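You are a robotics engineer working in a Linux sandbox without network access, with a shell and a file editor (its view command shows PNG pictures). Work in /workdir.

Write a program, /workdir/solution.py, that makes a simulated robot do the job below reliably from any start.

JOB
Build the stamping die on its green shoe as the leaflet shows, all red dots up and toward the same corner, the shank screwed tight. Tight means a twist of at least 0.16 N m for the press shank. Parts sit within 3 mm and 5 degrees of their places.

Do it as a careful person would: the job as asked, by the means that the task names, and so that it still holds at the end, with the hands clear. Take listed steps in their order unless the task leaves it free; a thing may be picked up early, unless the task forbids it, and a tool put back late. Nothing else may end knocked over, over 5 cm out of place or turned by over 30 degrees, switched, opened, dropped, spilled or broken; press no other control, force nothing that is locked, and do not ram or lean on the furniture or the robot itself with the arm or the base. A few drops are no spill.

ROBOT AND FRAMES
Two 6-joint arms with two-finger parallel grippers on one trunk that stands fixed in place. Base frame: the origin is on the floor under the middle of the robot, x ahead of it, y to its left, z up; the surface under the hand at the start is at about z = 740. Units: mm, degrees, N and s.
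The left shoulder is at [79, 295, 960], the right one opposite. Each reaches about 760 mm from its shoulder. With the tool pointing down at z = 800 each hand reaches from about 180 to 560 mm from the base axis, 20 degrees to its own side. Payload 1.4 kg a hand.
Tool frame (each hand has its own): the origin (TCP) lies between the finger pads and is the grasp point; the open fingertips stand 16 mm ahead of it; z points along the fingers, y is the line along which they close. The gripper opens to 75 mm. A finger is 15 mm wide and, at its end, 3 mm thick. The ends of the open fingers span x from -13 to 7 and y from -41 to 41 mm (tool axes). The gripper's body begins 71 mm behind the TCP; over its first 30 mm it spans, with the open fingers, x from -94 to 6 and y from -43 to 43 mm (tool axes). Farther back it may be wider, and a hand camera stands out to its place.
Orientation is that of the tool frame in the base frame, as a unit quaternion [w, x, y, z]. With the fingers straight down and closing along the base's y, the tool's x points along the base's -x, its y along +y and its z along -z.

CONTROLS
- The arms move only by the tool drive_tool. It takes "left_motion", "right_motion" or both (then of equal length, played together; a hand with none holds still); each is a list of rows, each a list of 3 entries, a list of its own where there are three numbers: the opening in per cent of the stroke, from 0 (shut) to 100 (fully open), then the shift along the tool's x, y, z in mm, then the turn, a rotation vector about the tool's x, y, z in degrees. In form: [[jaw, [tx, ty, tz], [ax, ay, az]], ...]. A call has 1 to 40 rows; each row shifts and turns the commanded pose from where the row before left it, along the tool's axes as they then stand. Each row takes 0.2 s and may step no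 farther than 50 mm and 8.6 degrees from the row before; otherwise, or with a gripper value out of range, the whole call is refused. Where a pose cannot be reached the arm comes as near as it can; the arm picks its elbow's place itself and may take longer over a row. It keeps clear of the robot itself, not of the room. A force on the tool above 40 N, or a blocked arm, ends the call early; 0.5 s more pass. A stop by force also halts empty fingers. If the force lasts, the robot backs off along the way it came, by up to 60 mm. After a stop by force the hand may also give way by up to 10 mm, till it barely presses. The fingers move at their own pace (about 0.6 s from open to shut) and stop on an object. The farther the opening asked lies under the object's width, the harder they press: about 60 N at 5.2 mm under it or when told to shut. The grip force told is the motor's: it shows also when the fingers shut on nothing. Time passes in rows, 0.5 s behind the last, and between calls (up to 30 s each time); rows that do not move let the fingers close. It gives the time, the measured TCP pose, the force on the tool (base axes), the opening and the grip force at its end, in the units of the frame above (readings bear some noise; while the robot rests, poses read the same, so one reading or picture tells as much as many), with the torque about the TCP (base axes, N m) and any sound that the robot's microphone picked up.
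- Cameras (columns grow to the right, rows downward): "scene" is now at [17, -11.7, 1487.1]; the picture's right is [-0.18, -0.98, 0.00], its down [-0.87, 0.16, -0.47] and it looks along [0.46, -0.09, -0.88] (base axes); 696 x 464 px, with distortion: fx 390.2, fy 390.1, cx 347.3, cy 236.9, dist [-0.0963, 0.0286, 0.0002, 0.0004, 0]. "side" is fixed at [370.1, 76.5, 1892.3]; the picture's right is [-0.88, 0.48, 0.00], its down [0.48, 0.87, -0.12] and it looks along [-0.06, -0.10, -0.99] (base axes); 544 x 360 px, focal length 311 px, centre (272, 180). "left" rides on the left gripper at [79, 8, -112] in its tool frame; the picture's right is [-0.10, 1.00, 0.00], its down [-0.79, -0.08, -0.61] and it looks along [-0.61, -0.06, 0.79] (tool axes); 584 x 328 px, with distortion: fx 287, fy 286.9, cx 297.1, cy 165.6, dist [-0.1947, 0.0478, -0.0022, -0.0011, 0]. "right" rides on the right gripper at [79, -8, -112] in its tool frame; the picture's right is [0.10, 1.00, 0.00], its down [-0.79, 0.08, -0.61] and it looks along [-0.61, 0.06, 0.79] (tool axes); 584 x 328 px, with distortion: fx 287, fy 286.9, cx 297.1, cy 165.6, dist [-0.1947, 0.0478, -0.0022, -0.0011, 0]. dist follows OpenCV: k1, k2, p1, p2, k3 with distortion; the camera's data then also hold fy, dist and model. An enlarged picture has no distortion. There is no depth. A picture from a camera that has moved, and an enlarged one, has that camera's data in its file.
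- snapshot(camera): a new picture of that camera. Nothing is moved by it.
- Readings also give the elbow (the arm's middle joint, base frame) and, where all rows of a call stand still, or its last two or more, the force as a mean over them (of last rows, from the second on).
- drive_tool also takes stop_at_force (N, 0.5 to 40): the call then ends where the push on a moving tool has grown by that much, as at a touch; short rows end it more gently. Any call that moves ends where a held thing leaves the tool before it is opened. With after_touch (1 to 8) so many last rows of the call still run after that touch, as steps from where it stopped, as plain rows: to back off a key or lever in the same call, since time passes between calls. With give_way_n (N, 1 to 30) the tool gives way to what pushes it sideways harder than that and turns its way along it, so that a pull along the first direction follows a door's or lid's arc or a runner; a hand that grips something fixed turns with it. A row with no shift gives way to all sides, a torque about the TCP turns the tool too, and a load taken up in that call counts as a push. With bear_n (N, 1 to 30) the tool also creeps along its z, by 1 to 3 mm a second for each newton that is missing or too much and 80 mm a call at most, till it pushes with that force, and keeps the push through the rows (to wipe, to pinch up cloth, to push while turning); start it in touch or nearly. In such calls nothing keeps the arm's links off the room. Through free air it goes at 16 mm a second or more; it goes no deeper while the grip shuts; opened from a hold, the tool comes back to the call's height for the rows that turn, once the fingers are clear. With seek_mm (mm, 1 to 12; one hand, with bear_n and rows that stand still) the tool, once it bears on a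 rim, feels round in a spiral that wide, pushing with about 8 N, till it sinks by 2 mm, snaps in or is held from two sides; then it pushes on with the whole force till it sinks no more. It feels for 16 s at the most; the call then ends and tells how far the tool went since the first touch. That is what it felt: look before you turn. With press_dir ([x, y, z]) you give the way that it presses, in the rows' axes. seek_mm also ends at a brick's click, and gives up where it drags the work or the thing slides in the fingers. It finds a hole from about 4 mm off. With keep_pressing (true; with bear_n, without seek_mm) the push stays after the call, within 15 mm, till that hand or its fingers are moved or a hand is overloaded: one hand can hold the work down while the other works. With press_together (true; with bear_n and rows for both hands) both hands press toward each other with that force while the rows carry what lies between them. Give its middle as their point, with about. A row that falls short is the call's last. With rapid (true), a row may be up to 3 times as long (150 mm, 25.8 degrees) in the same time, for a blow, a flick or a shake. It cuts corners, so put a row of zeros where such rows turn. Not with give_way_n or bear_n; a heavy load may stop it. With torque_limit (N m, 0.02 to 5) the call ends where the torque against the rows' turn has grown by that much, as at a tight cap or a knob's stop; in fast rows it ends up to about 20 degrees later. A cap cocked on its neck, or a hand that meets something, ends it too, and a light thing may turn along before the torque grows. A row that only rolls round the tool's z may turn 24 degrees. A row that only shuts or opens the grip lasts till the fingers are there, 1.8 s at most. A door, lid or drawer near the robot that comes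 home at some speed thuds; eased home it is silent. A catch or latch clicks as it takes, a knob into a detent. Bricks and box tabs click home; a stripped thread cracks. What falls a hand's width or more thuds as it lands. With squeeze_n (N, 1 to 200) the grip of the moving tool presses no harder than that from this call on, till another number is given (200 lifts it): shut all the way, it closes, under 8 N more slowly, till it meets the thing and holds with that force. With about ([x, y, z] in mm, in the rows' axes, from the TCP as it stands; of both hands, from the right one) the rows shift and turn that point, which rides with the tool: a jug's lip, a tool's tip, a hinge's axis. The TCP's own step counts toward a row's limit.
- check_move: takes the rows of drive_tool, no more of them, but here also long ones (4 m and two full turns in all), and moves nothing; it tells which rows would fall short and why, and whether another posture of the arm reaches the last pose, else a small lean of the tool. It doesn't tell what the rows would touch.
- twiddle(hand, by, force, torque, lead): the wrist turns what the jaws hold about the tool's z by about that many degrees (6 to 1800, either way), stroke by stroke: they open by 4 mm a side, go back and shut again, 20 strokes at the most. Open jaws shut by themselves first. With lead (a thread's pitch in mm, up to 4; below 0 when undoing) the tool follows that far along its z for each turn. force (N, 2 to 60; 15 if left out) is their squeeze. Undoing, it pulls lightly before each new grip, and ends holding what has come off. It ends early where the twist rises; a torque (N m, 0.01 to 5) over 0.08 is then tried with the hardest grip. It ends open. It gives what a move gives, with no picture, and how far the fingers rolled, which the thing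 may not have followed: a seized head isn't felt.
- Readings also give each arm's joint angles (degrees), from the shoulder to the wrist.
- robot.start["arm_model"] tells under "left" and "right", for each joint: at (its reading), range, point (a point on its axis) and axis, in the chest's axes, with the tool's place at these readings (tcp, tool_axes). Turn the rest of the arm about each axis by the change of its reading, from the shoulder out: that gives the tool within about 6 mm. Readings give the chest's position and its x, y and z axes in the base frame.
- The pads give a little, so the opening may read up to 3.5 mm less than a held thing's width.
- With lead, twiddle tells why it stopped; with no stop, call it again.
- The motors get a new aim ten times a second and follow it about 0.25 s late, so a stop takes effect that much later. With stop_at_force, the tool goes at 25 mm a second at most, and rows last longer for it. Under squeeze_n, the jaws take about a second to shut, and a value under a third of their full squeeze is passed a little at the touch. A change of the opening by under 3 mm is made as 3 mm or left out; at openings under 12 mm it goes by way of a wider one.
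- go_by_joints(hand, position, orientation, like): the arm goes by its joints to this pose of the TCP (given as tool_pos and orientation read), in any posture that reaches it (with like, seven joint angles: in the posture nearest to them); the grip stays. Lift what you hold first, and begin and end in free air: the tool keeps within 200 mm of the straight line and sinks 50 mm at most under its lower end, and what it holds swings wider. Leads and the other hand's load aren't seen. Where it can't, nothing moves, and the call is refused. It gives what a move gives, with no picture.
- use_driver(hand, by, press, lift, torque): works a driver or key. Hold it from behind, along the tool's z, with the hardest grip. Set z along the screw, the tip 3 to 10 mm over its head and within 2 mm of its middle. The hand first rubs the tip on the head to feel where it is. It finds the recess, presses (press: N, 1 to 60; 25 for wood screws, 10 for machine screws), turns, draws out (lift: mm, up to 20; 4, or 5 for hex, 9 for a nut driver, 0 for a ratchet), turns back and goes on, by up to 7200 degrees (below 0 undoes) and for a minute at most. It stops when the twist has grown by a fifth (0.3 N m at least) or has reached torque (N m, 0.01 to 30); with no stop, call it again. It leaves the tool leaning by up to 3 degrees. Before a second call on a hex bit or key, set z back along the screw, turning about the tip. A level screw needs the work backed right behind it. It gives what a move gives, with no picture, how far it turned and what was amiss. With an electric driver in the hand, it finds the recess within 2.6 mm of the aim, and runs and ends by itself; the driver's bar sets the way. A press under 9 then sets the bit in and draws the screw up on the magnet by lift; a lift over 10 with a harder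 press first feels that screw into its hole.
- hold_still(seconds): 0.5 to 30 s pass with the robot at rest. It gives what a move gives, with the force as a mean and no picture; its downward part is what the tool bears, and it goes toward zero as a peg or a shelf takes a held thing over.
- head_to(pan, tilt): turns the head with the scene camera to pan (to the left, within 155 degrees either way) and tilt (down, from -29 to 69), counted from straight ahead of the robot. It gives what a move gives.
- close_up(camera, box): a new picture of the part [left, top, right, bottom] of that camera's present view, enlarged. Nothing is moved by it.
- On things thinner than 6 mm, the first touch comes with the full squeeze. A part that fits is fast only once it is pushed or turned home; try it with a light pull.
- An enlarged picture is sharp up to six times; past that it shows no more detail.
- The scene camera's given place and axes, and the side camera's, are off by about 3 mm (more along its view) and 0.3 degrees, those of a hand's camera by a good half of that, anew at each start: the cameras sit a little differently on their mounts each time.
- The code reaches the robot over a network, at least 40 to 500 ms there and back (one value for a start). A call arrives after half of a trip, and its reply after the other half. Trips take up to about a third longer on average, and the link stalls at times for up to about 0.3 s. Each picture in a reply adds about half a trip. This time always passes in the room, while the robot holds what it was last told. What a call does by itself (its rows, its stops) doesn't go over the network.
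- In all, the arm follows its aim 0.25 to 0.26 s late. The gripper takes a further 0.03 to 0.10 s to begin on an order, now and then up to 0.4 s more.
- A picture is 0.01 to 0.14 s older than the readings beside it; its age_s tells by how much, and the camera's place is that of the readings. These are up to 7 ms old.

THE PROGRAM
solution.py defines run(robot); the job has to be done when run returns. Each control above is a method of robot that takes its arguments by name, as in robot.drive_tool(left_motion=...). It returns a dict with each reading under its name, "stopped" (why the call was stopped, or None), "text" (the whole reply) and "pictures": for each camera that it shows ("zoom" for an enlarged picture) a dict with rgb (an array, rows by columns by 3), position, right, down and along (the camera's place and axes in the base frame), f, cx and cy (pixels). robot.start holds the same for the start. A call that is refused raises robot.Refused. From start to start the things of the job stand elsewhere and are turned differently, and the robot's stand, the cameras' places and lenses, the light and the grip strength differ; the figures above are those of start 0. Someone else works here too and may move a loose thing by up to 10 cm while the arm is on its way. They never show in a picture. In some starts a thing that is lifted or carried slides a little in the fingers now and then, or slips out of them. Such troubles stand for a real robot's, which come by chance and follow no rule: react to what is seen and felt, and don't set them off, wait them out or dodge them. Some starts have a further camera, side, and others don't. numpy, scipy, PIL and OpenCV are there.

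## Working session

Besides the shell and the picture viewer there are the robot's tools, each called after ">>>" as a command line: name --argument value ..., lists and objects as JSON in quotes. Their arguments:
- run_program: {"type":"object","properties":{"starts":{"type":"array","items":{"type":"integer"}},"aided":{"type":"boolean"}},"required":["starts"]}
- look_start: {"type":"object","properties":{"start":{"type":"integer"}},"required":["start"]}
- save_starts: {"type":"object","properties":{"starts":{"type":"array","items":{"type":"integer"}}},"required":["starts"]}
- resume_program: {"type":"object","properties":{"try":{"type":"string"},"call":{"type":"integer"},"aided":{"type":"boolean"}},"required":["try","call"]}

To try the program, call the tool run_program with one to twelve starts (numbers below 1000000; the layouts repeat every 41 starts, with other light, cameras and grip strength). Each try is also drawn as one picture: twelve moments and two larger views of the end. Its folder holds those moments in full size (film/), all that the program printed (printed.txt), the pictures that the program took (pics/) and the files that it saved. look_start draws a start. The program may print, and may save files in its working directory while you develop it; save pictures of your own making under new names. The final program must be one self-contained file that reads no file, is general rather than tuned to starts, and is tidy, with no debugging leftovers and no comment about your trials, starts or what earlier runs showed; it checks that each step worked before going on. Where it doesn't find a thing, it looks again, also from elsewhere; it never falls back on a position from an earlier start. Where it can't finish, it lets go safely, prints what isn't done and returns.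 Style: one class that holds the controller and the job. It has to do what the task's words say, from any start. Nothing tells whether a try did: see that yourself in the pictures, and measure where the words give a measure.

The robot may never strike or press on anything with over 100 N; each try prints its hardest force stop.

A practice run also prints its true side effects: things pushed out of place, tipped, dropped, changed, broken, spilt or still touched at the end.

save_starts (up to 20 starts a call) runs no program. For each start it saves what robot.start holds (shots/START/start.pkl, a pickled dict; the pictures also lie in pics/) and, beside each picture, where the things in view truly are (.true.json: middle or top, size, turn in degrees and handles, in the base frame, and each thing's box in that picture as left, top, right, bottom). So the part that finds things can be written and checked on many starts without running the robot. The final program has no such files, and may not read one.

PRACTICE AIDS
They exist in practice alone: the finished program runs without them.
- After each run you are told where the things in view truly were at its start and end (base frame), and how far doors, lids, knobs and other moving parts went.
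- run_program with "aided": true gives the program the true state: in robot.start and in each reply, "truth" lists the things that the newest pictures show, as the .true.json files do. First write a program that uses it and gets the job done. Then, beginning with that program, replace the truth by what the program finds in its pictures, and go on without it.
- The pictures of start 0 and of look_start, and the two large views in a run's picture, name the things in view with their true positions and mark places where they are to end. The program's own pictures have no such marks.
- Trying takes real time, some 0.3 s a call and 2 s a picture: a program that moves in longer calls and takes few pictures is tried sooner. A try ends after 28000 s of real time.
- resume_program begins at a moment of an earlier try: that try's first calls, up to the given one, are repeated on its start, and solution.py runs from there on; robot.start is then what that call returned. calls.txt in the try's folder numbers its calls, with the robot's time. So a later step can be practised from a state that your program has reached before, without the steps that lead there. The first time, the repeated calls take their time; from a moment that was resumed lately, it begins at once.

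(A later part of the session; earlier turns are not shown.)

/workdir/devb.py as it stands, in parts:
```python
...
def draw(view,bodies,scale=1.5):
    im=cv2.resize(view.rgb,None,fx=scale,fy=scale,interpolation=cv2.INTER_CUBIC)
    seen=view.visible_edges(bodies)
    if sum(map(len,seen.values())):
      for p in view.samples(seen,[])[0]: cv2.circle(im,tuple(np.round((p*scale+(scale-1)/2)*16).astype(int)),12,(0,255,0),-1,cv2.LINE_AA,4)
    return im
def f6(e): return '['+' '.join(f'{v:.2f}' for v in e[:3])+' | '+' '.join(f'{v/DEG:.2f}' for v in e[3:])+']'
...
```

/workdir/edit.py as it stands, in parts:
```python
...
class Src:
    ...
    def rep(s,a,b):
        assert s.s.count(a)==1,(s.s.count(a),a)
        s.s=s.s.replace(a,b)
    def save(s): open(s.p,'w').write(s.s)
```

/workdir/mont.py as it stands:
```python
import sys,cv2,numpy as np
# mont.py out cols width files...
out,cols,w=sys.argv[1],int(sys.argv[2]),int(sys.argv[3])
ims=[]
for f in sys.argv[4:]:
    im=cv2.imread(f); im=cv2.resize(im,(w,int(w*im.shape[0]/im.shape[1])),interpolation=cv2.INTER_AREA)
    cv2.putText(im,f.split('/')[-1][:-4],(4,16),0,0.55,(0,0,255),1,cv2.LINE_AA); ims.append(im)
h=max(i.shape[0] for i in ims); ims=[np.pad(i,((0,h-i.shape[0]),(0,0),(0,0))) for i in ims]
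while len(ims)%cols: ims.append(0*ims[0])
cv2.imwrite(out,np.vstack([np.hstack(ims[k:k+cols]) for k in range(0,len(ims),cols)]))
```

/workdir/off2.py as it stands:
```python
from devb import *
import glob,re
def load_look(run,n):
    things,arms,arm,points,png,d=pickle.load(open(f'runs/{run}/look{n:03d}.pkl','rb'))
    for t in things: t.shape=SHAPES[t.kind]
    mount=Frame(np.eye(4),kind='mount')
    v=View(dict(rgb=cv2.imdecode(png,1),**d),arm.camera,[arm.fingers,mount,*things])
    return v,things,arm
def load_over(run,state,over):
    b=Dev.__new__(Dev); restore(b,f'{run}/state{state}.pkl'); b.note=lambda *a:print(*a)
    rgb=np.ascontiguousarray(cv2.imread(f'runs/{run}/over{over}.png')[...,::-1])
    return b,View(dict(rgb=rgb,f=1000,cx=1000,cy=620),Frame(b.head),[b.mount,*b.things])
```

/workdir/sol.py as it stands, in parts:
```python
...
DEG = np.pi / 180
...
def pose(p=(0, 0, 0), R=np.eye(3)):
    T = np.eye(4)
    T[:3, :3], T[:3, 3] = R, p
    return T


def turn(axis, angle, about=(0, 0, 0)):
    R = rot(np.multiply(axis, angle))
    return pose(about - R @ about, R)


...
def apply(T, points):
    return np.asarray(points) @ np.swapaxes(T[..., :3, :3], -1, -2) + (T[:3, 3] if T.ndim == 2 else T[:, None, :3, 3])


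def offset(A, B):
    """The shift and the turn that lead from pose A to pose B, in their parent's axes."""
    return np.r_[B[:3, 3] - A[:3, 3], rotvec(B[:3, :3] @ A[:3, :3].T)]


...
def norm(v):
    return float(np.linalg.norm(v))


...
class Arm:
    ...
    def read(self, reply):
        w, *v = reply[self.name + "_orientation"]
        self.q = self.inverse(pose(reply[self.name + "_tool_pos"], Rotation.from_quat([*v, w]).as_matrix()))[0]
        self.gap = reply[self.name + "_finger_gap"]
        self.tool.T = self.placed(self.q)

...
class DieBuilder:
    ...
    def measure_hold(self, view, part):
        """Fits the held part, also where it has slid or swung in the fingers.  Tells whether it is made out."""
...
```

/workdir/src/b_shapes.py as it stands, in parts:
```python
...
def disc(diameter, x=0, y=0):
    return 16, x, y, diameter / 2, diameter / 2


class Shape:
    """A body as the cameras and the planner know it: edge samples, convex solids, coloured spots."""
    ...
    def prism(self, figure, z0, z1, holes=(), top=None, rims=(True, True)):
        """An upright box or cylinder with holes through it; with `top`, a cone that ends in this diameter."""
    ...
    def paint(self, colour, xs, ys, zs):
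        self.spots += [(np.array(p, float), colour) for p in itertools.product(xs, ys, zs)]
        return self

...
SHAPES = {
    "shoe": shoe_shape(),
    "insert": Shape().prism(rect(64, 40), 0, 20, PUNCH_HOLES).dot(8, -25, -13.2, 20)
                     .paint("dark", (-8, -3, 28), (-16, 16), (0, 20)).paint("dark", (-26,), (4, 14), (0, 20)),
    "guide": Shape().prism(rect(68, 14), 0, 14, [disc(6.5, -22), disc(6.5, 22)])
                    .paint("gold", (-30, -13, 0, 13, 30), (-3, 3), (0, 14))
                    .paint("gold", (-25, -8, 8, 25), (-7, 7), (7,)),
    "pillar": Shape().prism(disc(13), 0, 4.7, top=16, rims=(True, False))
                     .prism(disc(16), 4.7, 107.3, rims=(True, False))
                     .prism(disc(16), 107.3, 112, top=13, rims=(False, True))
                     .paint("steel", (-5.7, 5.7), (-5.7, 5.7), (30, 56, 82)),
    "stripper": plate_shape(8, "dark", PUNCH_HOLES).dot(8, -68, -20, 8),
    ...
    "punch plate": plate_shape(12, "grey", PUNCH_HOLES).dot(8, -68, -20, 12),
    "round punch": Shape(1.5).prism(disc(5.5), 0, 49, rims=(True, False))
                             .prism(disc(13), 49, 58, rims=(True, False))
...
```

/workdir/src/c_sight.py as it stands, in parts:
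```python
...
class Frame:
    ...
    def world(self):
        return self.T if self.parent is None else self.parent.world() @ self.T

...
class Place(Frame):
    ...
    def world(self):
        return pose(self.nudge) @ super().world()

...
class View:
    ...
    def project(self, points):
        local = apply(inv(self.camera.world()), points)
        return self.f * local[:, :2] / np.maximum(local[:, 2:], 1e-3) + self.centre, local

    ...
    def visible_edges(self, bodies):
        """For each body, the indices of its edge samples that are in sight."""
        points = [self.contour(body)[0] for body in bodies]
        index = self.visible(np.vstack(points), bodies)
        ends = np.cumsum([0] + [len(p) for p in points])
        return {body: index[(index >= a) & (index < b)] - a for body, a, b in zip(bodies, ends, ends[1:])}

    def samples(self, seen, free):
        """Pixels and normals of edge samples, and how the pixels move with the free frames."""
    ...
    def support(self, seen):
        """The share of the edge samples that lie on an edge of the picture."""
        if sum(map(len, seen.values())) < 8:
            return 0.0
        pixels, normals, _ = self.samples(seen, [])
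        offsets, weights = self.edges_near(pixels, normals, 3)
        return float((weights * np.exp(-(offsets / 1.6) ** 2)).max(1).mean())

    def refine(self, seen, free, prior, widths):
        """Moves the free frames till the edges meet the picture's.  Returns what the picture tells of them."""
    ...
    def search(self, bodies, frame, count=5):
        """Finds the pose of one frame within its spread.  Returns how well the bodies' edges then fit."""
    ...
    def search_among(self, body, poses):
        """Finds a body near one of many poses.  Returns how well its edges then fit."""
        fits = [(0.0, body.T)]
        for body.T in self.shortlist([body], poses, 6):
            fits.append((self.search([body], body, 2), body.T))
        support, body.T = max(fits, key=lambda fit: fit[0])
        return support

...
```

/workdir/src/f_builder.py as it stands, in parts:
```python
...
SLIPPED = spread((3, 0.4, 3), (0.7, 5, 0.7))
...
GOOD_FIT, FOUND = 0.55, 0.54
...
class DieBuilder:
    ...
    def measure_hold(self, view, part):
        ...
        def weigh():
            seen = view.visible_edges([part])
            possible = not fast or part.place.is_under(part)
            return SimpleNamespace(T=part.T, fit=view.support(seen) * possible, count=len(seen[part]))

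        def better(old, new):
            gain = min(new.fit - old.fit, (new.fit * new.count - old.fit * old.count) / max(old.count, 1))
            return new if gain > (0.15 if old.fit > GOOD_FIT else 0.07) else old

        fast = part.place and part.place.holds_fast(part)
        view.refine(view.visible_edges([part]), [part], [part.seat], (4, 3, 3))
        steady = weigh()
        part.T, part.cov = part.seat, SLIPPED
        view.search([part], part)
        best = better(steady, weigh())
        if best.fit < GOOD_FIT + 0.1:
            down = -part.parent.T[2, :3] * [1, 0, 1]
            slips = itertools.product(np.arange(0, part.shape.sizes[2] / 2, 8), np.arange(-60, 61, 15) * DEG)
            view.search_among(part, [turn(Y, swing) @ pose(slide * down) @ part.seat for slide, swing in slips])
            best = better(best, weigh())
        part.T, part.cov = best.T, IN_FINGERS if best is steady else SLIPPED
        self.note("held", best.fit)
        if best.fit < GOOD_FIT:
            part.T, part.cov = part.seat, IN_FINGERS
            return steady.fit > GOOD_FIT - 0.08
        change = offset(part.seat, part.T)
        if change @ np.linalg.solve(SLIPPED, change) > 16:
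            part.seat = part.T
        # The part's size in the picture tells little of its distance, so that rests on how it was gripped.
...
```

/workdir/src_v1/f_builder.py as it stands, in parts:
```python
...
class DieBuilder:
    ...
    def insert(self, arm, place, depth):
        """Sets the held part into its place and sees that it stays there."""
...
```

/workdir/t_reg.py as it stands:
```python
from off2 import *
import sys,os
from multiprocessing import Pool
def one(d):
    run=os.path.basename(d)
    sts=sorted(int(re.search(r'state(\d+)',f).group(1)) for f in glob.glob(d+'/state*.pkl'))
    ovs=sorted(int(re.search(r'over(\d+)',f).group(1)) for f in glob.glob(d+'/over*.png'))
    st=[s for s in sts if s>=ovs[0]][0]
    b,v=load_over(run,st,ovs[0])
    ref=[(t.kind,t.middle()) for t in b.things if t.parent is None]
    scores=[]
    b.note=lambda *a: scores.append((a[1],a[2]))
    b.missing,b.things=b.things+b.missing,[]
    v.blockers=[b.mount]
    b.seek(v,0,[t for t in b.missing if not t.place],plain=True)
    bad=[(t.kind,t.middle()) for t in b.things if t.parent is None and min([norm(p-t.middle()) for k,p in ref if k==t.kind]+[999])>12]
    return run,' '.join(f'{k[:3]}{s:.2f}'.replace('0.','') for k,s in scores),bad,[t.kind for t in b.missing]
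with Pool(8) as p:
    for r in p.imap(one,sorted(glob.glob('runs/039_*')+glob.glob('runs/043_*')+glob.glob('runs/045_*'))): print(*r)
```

View /tmp/m.png

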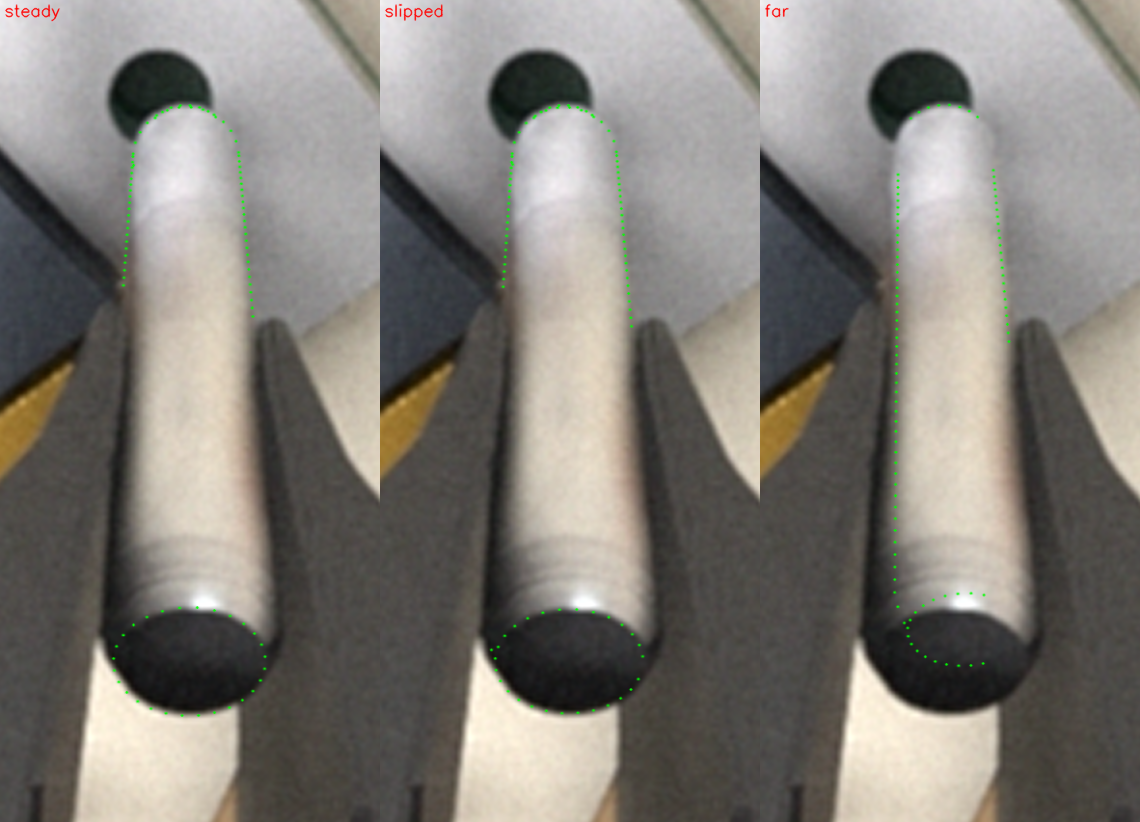

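```bash
cd /workdir && cat > t_d.py <<'EOF'
from off2 import *
import sys
cases=[]
for f in sorted(glob.glob('runs/0[345]*/log.txt')):
    if int(f[5:8])<39: continue
    for l in open(f):
        m=re.search(r' hold (\d+) ([a-z ]+) ([\d.]+) \[(.*)\]',l)
        if m:
            e=np.array([float(x) for x in m.group(4).replace('|','').split()])
            if norm(e[:3])>4.5 or norm(e[3:])>5: cases.append((f.split('/')[1],int(m.group(1))))
files=[]
for run,n in cases:
    v,things,arm=load_look(run,n); part=arm.held
    def w():
        seen=v.visible_edges([part]); idx=seen[part]; rims=idx[np.abs(part.shape.edges[idx,5])<0.5]
        return f'{v.support(seen):.2f}/{len(idx)} rims {v.support({part:rims}):.2f}/{len(rims)}',part.T
    v.refine(v.visible_edges([part]), [part], [part.seat], (4, 3, 3)); a=w()
    part.T, part.cov = part.seat, SLIPPED
    v.search([part], part); b=w()
    down = -part.parent.T[2, :3] * [1, 0, 1]
    slips = itertools.product(np.arange(0, part.shape.sizes[2] / 2, 8), np.arange(-60, 61, 15) * DEG)
    v.search_among(part, [turn(Y, swing) @ pose(slide * down) @ part.seat for slide, swing in slips]); c=w()
    print(run[:3],run[9:],n,part.kind,'|',a[0],'|',b[0],round(norm(offset(part.seat,b[1])[:3])),'|',c[0],round(norm(offset(part.seat,c[1])[:3])))
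    if part.kind in('pillar','round punch','spring','shank'):
        im=cv2.resize(v.rgb,None,fx=2,fy=2,interpolation=cv2.INTER_CUBIC); P=[]
        for (_,part.T),col in ((a,(0,255,0)),(c,(255,0,255))):
            px=v.samples(v.visible_edges([part]),[])[0]*2; P.append(px)
            for p in px: cv2.circle(im,tuple(p.round().astype(int)),1,col,-1)
        P=np.vstack(P); c0=(P.min(0)+P.max(0))/2; h=max(np.ptp(P,axis=0).max()/2+25,100)
        im=cv2.getRectSubPix(im,(int(1.3*h),int(2*h)),tuple(c0)); fn=f'/tmp/{run[9:]}_{n}.png'; cv2.imwrite(fn,im[...,::-1]); files.append(fn)
import os; os.system('python3 mont.py /tmp/m.png 8 210 '+' '.join(files))
EOF
OMP_NUM_THREADS=1 python3 t_d.py
```

```text
039 22 61 pillar | 0.55/97 rims 0.27/52 | 0.71/100 rims 0.72/48 7 | 0.74/117 rims 0.29/28 41
039 22 62 pillar | 0.49/102 rims 0.36/51 | 0.63/97 rims 0.56/51 4 | 0.79/106 rims 0.62/39 39
039 22 63 pillar | 0.50/110 rims 0.50/43 | 0.69/114 rims 0.54/43 10 | 0.90/128 rims 0.86/50 27
039 22 64 pillar | 0.59/115 rims 0.54/43 | 0.71/117 rims 0.50/43 7 | 0.89/128 rims 0.83/50 17
039 24 196 shank | 0.35/103 rims 0.17/65 | 0.85/109 rims 0.82/65 7 | 0.85/109 rims 0.82/65 7
039 26 190 top plate | 0.88/206 rims 0.87/203 | 0.89/208 rims 0.89/204 6 | 0.89/208 rims 0.89/204 6
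039 26 216 shank | 0.22/100 rims 0.19/90 | 0.79/120 rims 0.83/92 13 | 0.79/120 rims 0.83/92 13
041 85 28 guide | 0.06/84 rims 0.06/84 | 0.99/144 rims 0.99/144 6 | 0.99/136 rims 0.99/136 5
043 27 128 punch plate | 0.38/273 rims 0.37/265 | 0.91/277 rims 0.91/269 7 | 0.91/277 rims 0.91/269 7
043 27 135 punch plate | 0.87/266 rims 0.88/257 | 0.87/266 rims 0.88/257 1 | 0.87/266 rims 0.88/257 1
043 27 194 top plate | 0.38/213 rims 0.39/209 | 0.89/203 rims 0.89/203 8 | 0.89/203 rims 0.89/203 8
043 30 10 insert | 0.69/273 rims 0.70/231 | 0.87/267 rims 0.92/225 2 | 0.88/267 rims 0.92/225 2
043 66 52 pillar | 0.59/97 rims 0.29/51 | 0.67/97 rims 0.38/48 4 | 0.81/133 rims 0.90/49 38
043 66 168 top plate | 0.35/239 rims 0.35/230 | 0.92/222 rims 0.92/216 6 | 0.92/222 rims 0.92/216 6
043 66 177 top plate | 0.31/237 rims 0.31/230 | 0.92/219 rims 0.92/213 6 | 0.92/219 rims 0.92/213 6
045 62 9 insert | 0.52/221 rims 0.45/180 | 0.84/240 rims 0.84/199 5 | 0.84/240 rims 0.84/199 6
045 62 79 pillar | 0.42/110 rims 0.35/52 | 0.57/113 rims 0.66/53 7 | 0.62/88 rims 0.87/25 50
045 69 126 spring | 0.28/94 rims 0.28/94 | 0.50/122 rims 0.52/110 10 | 0.75/115 rims 0.76/103 21
045 70 139 round punch | 0.54/25 rims 0.54/25 | 0.59/19 rims 0.59/19 1 | 0.61/27 rims 0.58/21 17
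045 71 13 insert | 0.63/269 rims 0.63/227 | 0.80/268 rims 0.82/226 3 | 0.80/268 rims 0.83/226 3
046 69 118 spring | 0.33/97 rims 0.33/97 | 0.46/130 rims 0.44/115 4 | 0.65/126 rims 0.64/110 20
050 51 75 pillar | 0.39/97 rims 0.37/48 | 0.44/89 rims 0.37/54 4 | 0.75/80 rims 0.32/27 110
050 51 76 pillar | 0.19/82 rims 0.31/29 | 0.33/82 rims 0.34/34 9 | 0.90/121 rims 0.88/43 124
050 83 189 top plate | 0.28/236 rims 0.26/224 | 0.89/240 rims 0.89/228 5 | 0.89/240 rims 0.89/228 5
050 94 44 pillar | 0.62/97 rims 0.84/51 | 0.66/98 rims 0.86/50 4 | 0.79/99 rims 0.71/26 30
```

View /tmp/m.png

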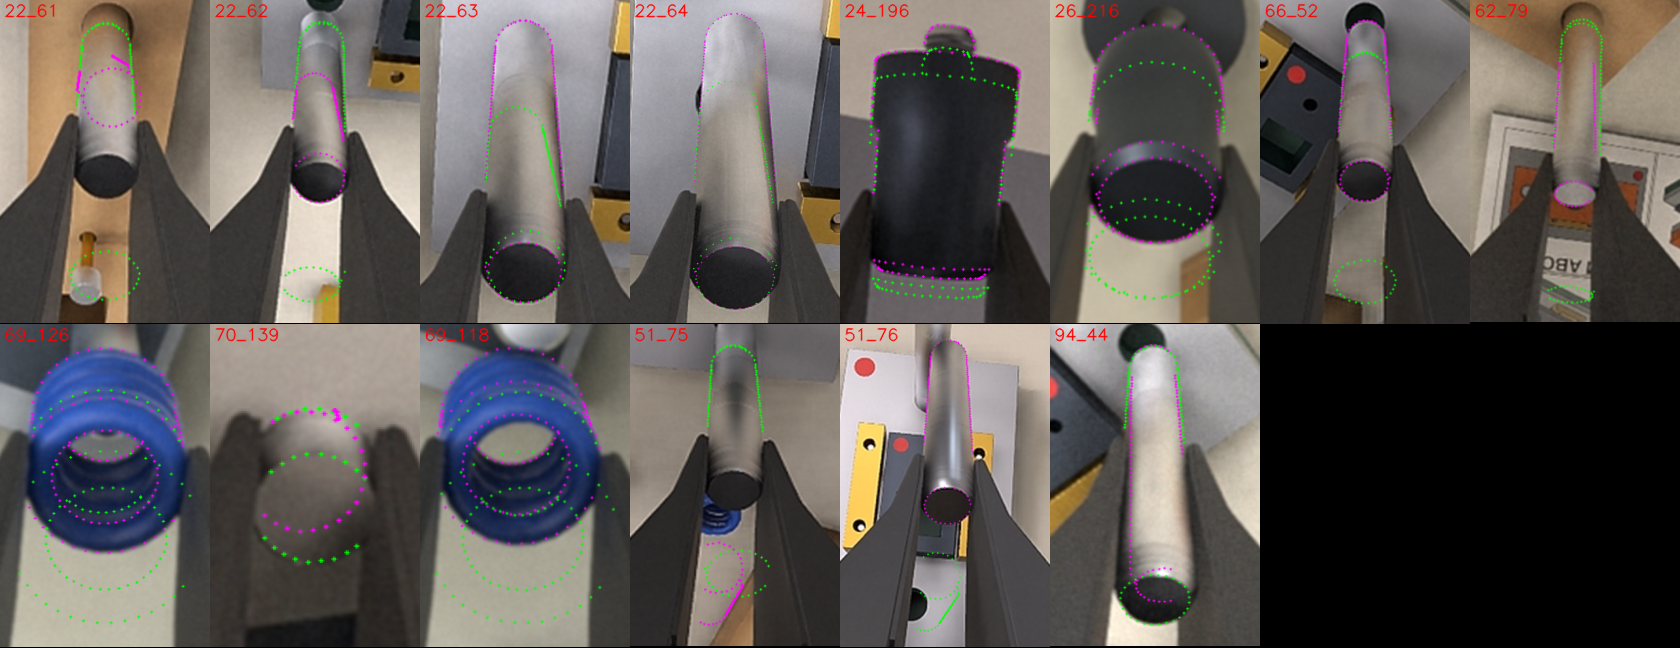

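```bash
cd /workdir && cat > t_e.py <<'EOF'
from off2 import *
import sys,os
def pillar(sp): return (Shape(sp).prism(disc(13), 0, 4.7, top=16, rims=(True, False))
                     .prism(disc(16), 4.7, 107.3, rims=(True, False))
                     .prism(disc(16), 107.3, 112, top=13, rims=(False, True))
                     .paint("steel", (-5.7, 5.7), (-5.7, 5.7), (30, 56, 82)))
cases=[('039_start22',61),('039_start22',62),('039_start22',63),('043_start66',52),('045_start62',79),('050_start51',75),('050_start94',44)]
files=[]
b=DieBuilder.__new__(DieBuilder); b.note=lambda *a:setattr(b,'fit',a[1])
for sp in map(float,sys.argv[1:]):
  SHAPES['pillar']=pillar(sp)
  for run,n in cases:
    v,things,arm=load_look(run,n); part=arm.held; T0=part.T
    if part.place: part.place.__dict__.setdefault('nudge',np.zeros(3)); part.place.shape=SHAPES['pillar']
    ok=b.measure_hold(v,part)
    print(sp,run,n,ok,round(b.fit,2),f6(offset(T0,part.T)))
    im=draw(v,[part],2); P=v.project(apply(part.parent.world()@T0,[(0,0,0),(0,0,112)]))[0]*2
    c0=P.mean(0); h=np.ptp(P,axis=0).max()/2+50
    im=cv2.getRectSubPix(im,(int(1.1*h),int(2*h)),tuple(c0)); fn=f'/tmp/{sp:.0f}_{run[9:]}_{n}.png'; cv2.imwrite(fn,im[...,::-1]); files.append(fn)
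os.system('python3 mont.py /tmp/m.png 7 200 '+' '.join(files))
EOF
OMP_NUM_THREADS=1 python3 t_e.py 4 6
```

```text
4.0 039_start22 61 True 0.69 [2.96 -0.02 2.42 | -0.52 4.27 0.04]
4.0 039_start22 62 True 0.6 [-3.72 -0.20 -0.64 | 0.33 0.58 -0.04]
4.0 039_start22 63 True 0.88 [26.06 -0.32 6.21 | 0.44 15.13 0.06]
4.0 043_start66 52 True 0.66 [-0.41 0.51 -0.40 | -0.75 6.65 0.07]
4.0 045_start62 79 True 0.62 [6.29 0.46 3.48 | -0.23 5.49 0.12]
4.0 050_start51 75 True 0.68 [-0.74 0.76 32.65 | -0.60 0.56 0.02]
4.0 050_start94 44 True 0.69 [0.11 -0.25 0.21 | 0.24 0.21 -0.00]
6.0 039_start22 61 True 0.71 [6.48 -0.04 2.64 | -0.57 6.15 0.06]
6.0 039_start22 62 True 0.59 [-3.73 -0.21 -0.64 | 0.32 0.58 -0.04]
6.0 039_start22 63 True 0.88 [26.02 -0.31 6.34 | 0.44 15.15 0.05]
6.0 043_start66 52 True 0.85 [0.05 0.80 40.33 | -0.39 1.46 -0.00]
6.0 045_start62 79 True 0.64 [6.84 0.06 3.20 | -1.51 -0.79 0.61]
6.0 050_start51 75 True 0.71 [-0.73 0.65 32.53 | -0.52 0.52 0.02]
6.0 050_start94 44 True 0.72 [0.13 -0.20 0.19 | 0.23 0.19 -0.00]
```

View /tmp/m.png

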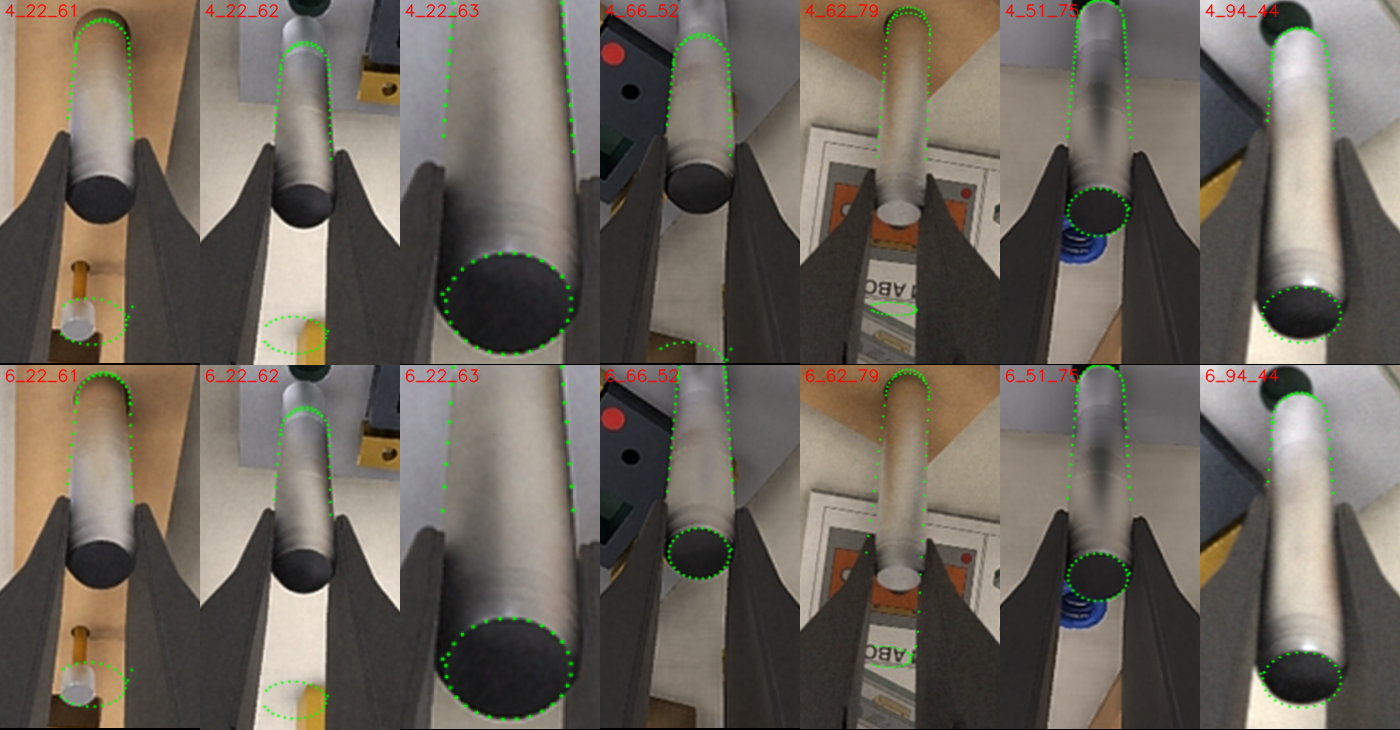

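```bash
cd /workdir && cat > /tmp/e1.py <<'EOF'
import sys; sys.path.insert(0,'/workdir')
from edit import Src
s=Src('src/b_shapes.py')
s.rep('''    "pillar": Shape().prism(disc(13), 0, 4.7, top=16, rims=(True, False))
                     .prism(disc(16), 4.7, 107.3, rims=(True, False))
                     .prism(disc(16), 107.3, 112, top=13, rims=(False, True))
                     .paint(''','''    "pillar": Shape(4).prism(disc(13), 0, 4.7, top=16, rims=(True, False))
                      .prism(disc(16), 4.7, 107.3, rims=(True, False))
                      .prism(disc(16), 107.3, 112, top=13, rims=(False, True))
                      .paint(''')
s.save()
s=Src('src/f_builder.py')
s.rep('''        def better(old, new):
            gain = min(new.fit - old.fit, (new.fit * new.count - old.fit * old.count) / max(old.count, 1))
            return new if gain > (0.15 if old.fit > GOOD_FIT else 0.07) else old
''','''        def after_slide(slide):
            part.T, part.cov = pose(slide * down) @ part.seat, SLIPPED
            view.search([part], part)
            return weigh()

        def better(old, others):
            gains = [new.fit * min(1, new.count / max(old.count, 1)) - old.fit for new in others]
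            return others[np.argmax(gains)] if max(gains) > (0.15 if old.fit > GOOD_FIT else 0.07) else old
''')
s.rep('''        view.refine(view.visible_edges([part]), [part], [part.seat], (4, 3, 3))
        steady = weigh()
        part.T, part.cov = part.seat, SLIPPED
        view.search([part], part)
        best = better(steady, weigh())
        if best.fit < GOOD_FIT + 0.1:
            down = -part.parent.T[2, :3] * [1, 0, 1]
            slips = itertools.product(np.arange(0, part.shape.sizes[2] / 2, 8), np.arange(-60, 61, 15) * DEG)
            view.search_among(part, [turn(Y, swing) @ pose(slide * down) @ part.seat for slide, swing in slips])
            best = better(best, weigh())
''','''        down, slides = -part.parent.T[2, :3] * [1, 0, 1], np.arange(0, part.shape.sizes[2] / 2, 8)
        view.refine(view.visible_edges([part]), [part], [part.seat], (4, 3, 3))
        steady = weigh()
        best = better(steady, [after_slide(slide) for slide in (slides if steady.fit < 0.7 else [0])])
        if best.fit < GOOD_FIT + 0.1:
            slips = itertools.product(slides, np.arange(-60, 61, 15) * DEG)
            view.search_among(part, [turn(Y, swing) @ pose(slide * down) @ part.seat for slide, swing in slips])
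            best = better(best, [weigh()])
''')
s.save()
EOF
python3 /tmp/e1.py && python3 build.py && OMP_NUM_THREADS=1 python3 t_e.py 4
cat > t_f.py <<'EOF'
from off2 import *
from multiprocessing import Pool
import sys
def one(f):
    out=[]; run=f.split('/')[1]
    b=DieBuilder.__new__(DieBuilder); b.note=lambda *a:setattr(b,'fit',a[1])
    for l in open(f):
        m=re.search(r' hold (\d+) ([a-z ]+) ([\d.]+) \[(.*)\]',l)
        if m and (m.group(2)=='pillar' or float(m.group(3))<0.72):
            e=np.array([float(x) for x in m.group(4).replace('|','').split()])
            v,things,arm=load_look(run,int(m.group(1))); part=arm.held; T0=part.T
            if part.place: part.place.__dict__.setdefault('nudge',np.zeros(3)); part.place.shape=SHAPES[part.kind]
            ok=b.measure_hold(v,part); d=offset(T0,part.T); d[3:]/=DEG
            out.append((run,m.group(1),part.kind,float(m.group(3)),b.fit,ok,e,d))
    return out
with Pool(2) as p: res=sum(p.map(one,sorted(f for g in sys.argv[1:] for f in glob.glob(f'runs/{g}_*/log.txt'))),[])
for r in res:
    if norm((r[6]-r[7])[:3])>2.5 or not r[5]: print(*r[:4],round(r[4],2),r[5],r[6][:3],r[7][:3])
P=[r for r in res if r[2]=='pillar']; print(len(res),len(P),np.percentile([r[3] for r in P],[2,10,50]),np.percentile([r[4] for r in P],[2,10,50]))
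print(np.median([np.abs(r[6]) for r in P],0),np.median([np.abs(r[7]) for r in P],0))
EOF
time OMP_NUM_THREADS=1 python3 t_f.py 039 043 045 050
```

```text
2173 lines
4.0 039_start22 61 True 0.83 [-2.74 -0.69 35.23 | 0.52 -0.75 0.00]
4.0 039_start22 62 True 0.83 [-5.53 -0.59 31.48 | 0.93 -5.53 -0.02]
4.0 039_start22 63 True 0.88 [26.06 -0.32 6.21 | 0.44 15.13 0.06]
4.0 043_start66 52 True 0.84 [-0.01 0.81 40.54 | -0.38 1.51 0.00]
4.0 045_start62 79 True 0.62 [6.29 0.46 3.48 | -0.23 5.49 0.12]
4.0 050_start51 75 True 0.68 [-0.74 0.76 32.65 | -0.60 0.56 0.02]
4.0 050_start94 44 True 0.69 [0.11 -0.25 0.21 | 0.24 0.21 -0.00]
039_start22 61 pillar 0.71 0.83 True [6.41 0.03 3.04] [-2.74 -0.69 35.23]
039_start22 62 pillar 0.79 0.83 True [-31.51  -0.43  23.96] [-5.53 -0.59 31.48]
039_start22 63 pillar 0.69 0.88 True [ 9.39 -0.02  1.74] [26.06 -0.32  6.21]
043_start66 51 pillar 0.61 0.83 True [-1.37  0.29 -0.61] [-3.38  0.75 37.72]
045_start70 139 round punch 0.61 0.54 True [-17.59   0.12  -6.16] [0.51 0.3  0.09]
050_start51 74 pillar 0.61 0.77 True [2.51 0.23 1.35] [-1.69  1.09 26.53]
050_start51 75 pillar 0.75 0.68 True [-110.34   -0.1   -23.59] [-0.74  0.76 32.65]
050_start94 44 pillar 0.79 0.69 True [-9.48  0.13 28.6 ] [ 0.11 -0.25  0.21]
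050_start94 45 pillar 0.66 0.64 True [ 2.    0.94 -1.39] [ 0.28  0.85 -3.67]
813 549 [0.6  0.67 0.78] [0.64 0.71 0.8 ]
[0.16 0.11 0.1  0.06 0.13 0.  ] [0.15 0.1  0.1  0.06 0.12 0.  ]
real	0m54.138s
user	1m40.227s
sys	0m1.618s
```

```bash
cd /workdir && cat > t_g.py <<'EOF'
import re,glob,collections,numpy as np
D=collections.defaultdict(list)
for f in sorted(glob.glob('runs/0[45][350]_*/log.txt')):
    L=open(f).read().split('\n'); kind=None
    drives=[]
    for l in L:
        m=re.search(r'MARK ([a-z ]+) \d',l)
        if m: kind=m.group(1)
        m=re.search(r'\. r (\d+) miss \[(.*?)\] F \[(.*?)\] Tz \S+ gap (\S+) (\S+) ?(.*)',l)
        if m:
            d=dict(n=int(m.group(1)),z=float(m.group(2).split()[2]),F=float(m.group(3).split(',')[2]),g=float(m.group(5)),stop=m.group(6),t=l.split()[0],h=None)
            if drives and drives[-1]['g']>20 and d['g']<5 and drives[-1]['h'] is not None and kind not in('recover','stroke','straighten'):
                p=drives[-1]; D[kind].append((p['z'],p['F'],bool(p['stop'].strip()),p['h'],f[5:18],p['t']))
            drives.append(d)
        m=re.search(r'error \[(.*?)\|',l)
        if m and drives: drives[-1]['h']=float(m.group(1).split()[2])
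for k,v in D.items():
    a=np.array([x[:4] for x in v],float)
    print(k,len(v),'stopped',a[:,2].mean().round(2),'z',np.percentile(a[:,0],[5,25,50,95]).round(1),'F',np.percentile(a[:,1],[5,25,50,95]).round(1),'h',np.percentile(a[:,3],[2,10,50,90,98]).round(1),'no sign',sum((a[:,2]==0)&(a[:,0]<2)&(a[:,1]<2)))
EOF
python3 t_g.py
```

```text
insert 30 stopped 0.13 z [1.9 2.  2.2 2.9] F [-0.7  0.6  2.   4.4] h [-0.6 -0.6 -0.3  0.2  0.4] no sign 3
guide 58 stopped 0.21 z [1.3 1.9 2.1 3.1] F [0.2 1.3 2.9 6.5] h [-1.2 -0.8 -0.3  0.2  0.7] no sign 4
pillar 61 stopped 0.25 z [1.4 2.3 2.8 4.1] F [-0.9  1.   3.2  5.8] h [-1.  -0.4  0.4  1.3  1.7] no sign 3
stripper 30 stopped 0.7 z [2.1 2.8 3.  4. ] F [-1.2 -0.3  0.8  2.8] h [-1.2 -0.6  0.1  0.9  1.4] no sign 1
spring 58 stopped 0.22 z [1.4 1.7 2.3 3.5] F [0.  2.3 3.2 7.2] h [-1.7 -1.  -0.4  0.4  0.6] no sign 2
punch plate 28 stopped 0.75 z [2.  2.5 2.9 4. ] F [-1.7 -0.8  0.2  1.6] h [-1.  -0.6 -0.1  0.8  1.5] no sign 1
round punch 28 stopped 0.39 z [1.9 2.2 2.9 4.1] F [0.3 1.9 4.  7.3] h [-0.8 -0.6  0.   1.   1.2] no sign 0
square punch 28 stopped 0.64 z [2.5 2.7 3.1 4.7] F [-1.2 -0.2  1.8  4.9] h [-0.2 -0.   0.4  1.1  1.7] no sign 0
top plate 28 stopped 0.5 z [1.7 2.1 2.6 3.3] F [-1.   0.   1.   3.2] h [-1.2 -1.2 -0.5  0.3  0.9] no sign 3
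shank 28 stopped 0.0 z [2.4 2.6 2.8 3.9] F [-1.4  0.7  1.6  3.2] h [-1.1 -0.2  0.2  0.4  1. ] no sign 0
```

```bash
cd /workdir && OMP_NUM_THREADS=1 python3 t_reg.py 2>&1 | awk '{print $1,$3,$(NF-1),$NF}' | tr '\n' ';'
```

```text
039_start20 blo82 [] [];039_start21 blo86 [] ['shank'];039_start22 blo81 [] ['stripper'];039_start23 blo77 [] [];039_start24 blo84 [] [];039_start25 blo82 [] [];039_start26 blo78 [] [];039_start85 blo82 [] [];043_start123 blo84 [] [];043_start130 blo81 [] [];043_start137 blo78 [] [];043_start27 blo73 [] [];043_start28 blo86 [] [];043_start29 blo81 [] [];043_start30 blo84 [] [];043_start63 blo81 [] [];043_start65 blo84 [] ['guide'];043_start66 blo82 [] [];045_start104 blo79 [] [];045_start106 blo84 [] [];045_start107 blo77 [] [];045_start61 blo70 [] [];045_start62 blo80 [] [];045_start64 blo81 [] ['shank'];045_start68 blo82 [] [];045_start69 blo86 [] [];045_start70 blo83 [] [];045_start71 blo86 [] [];
```

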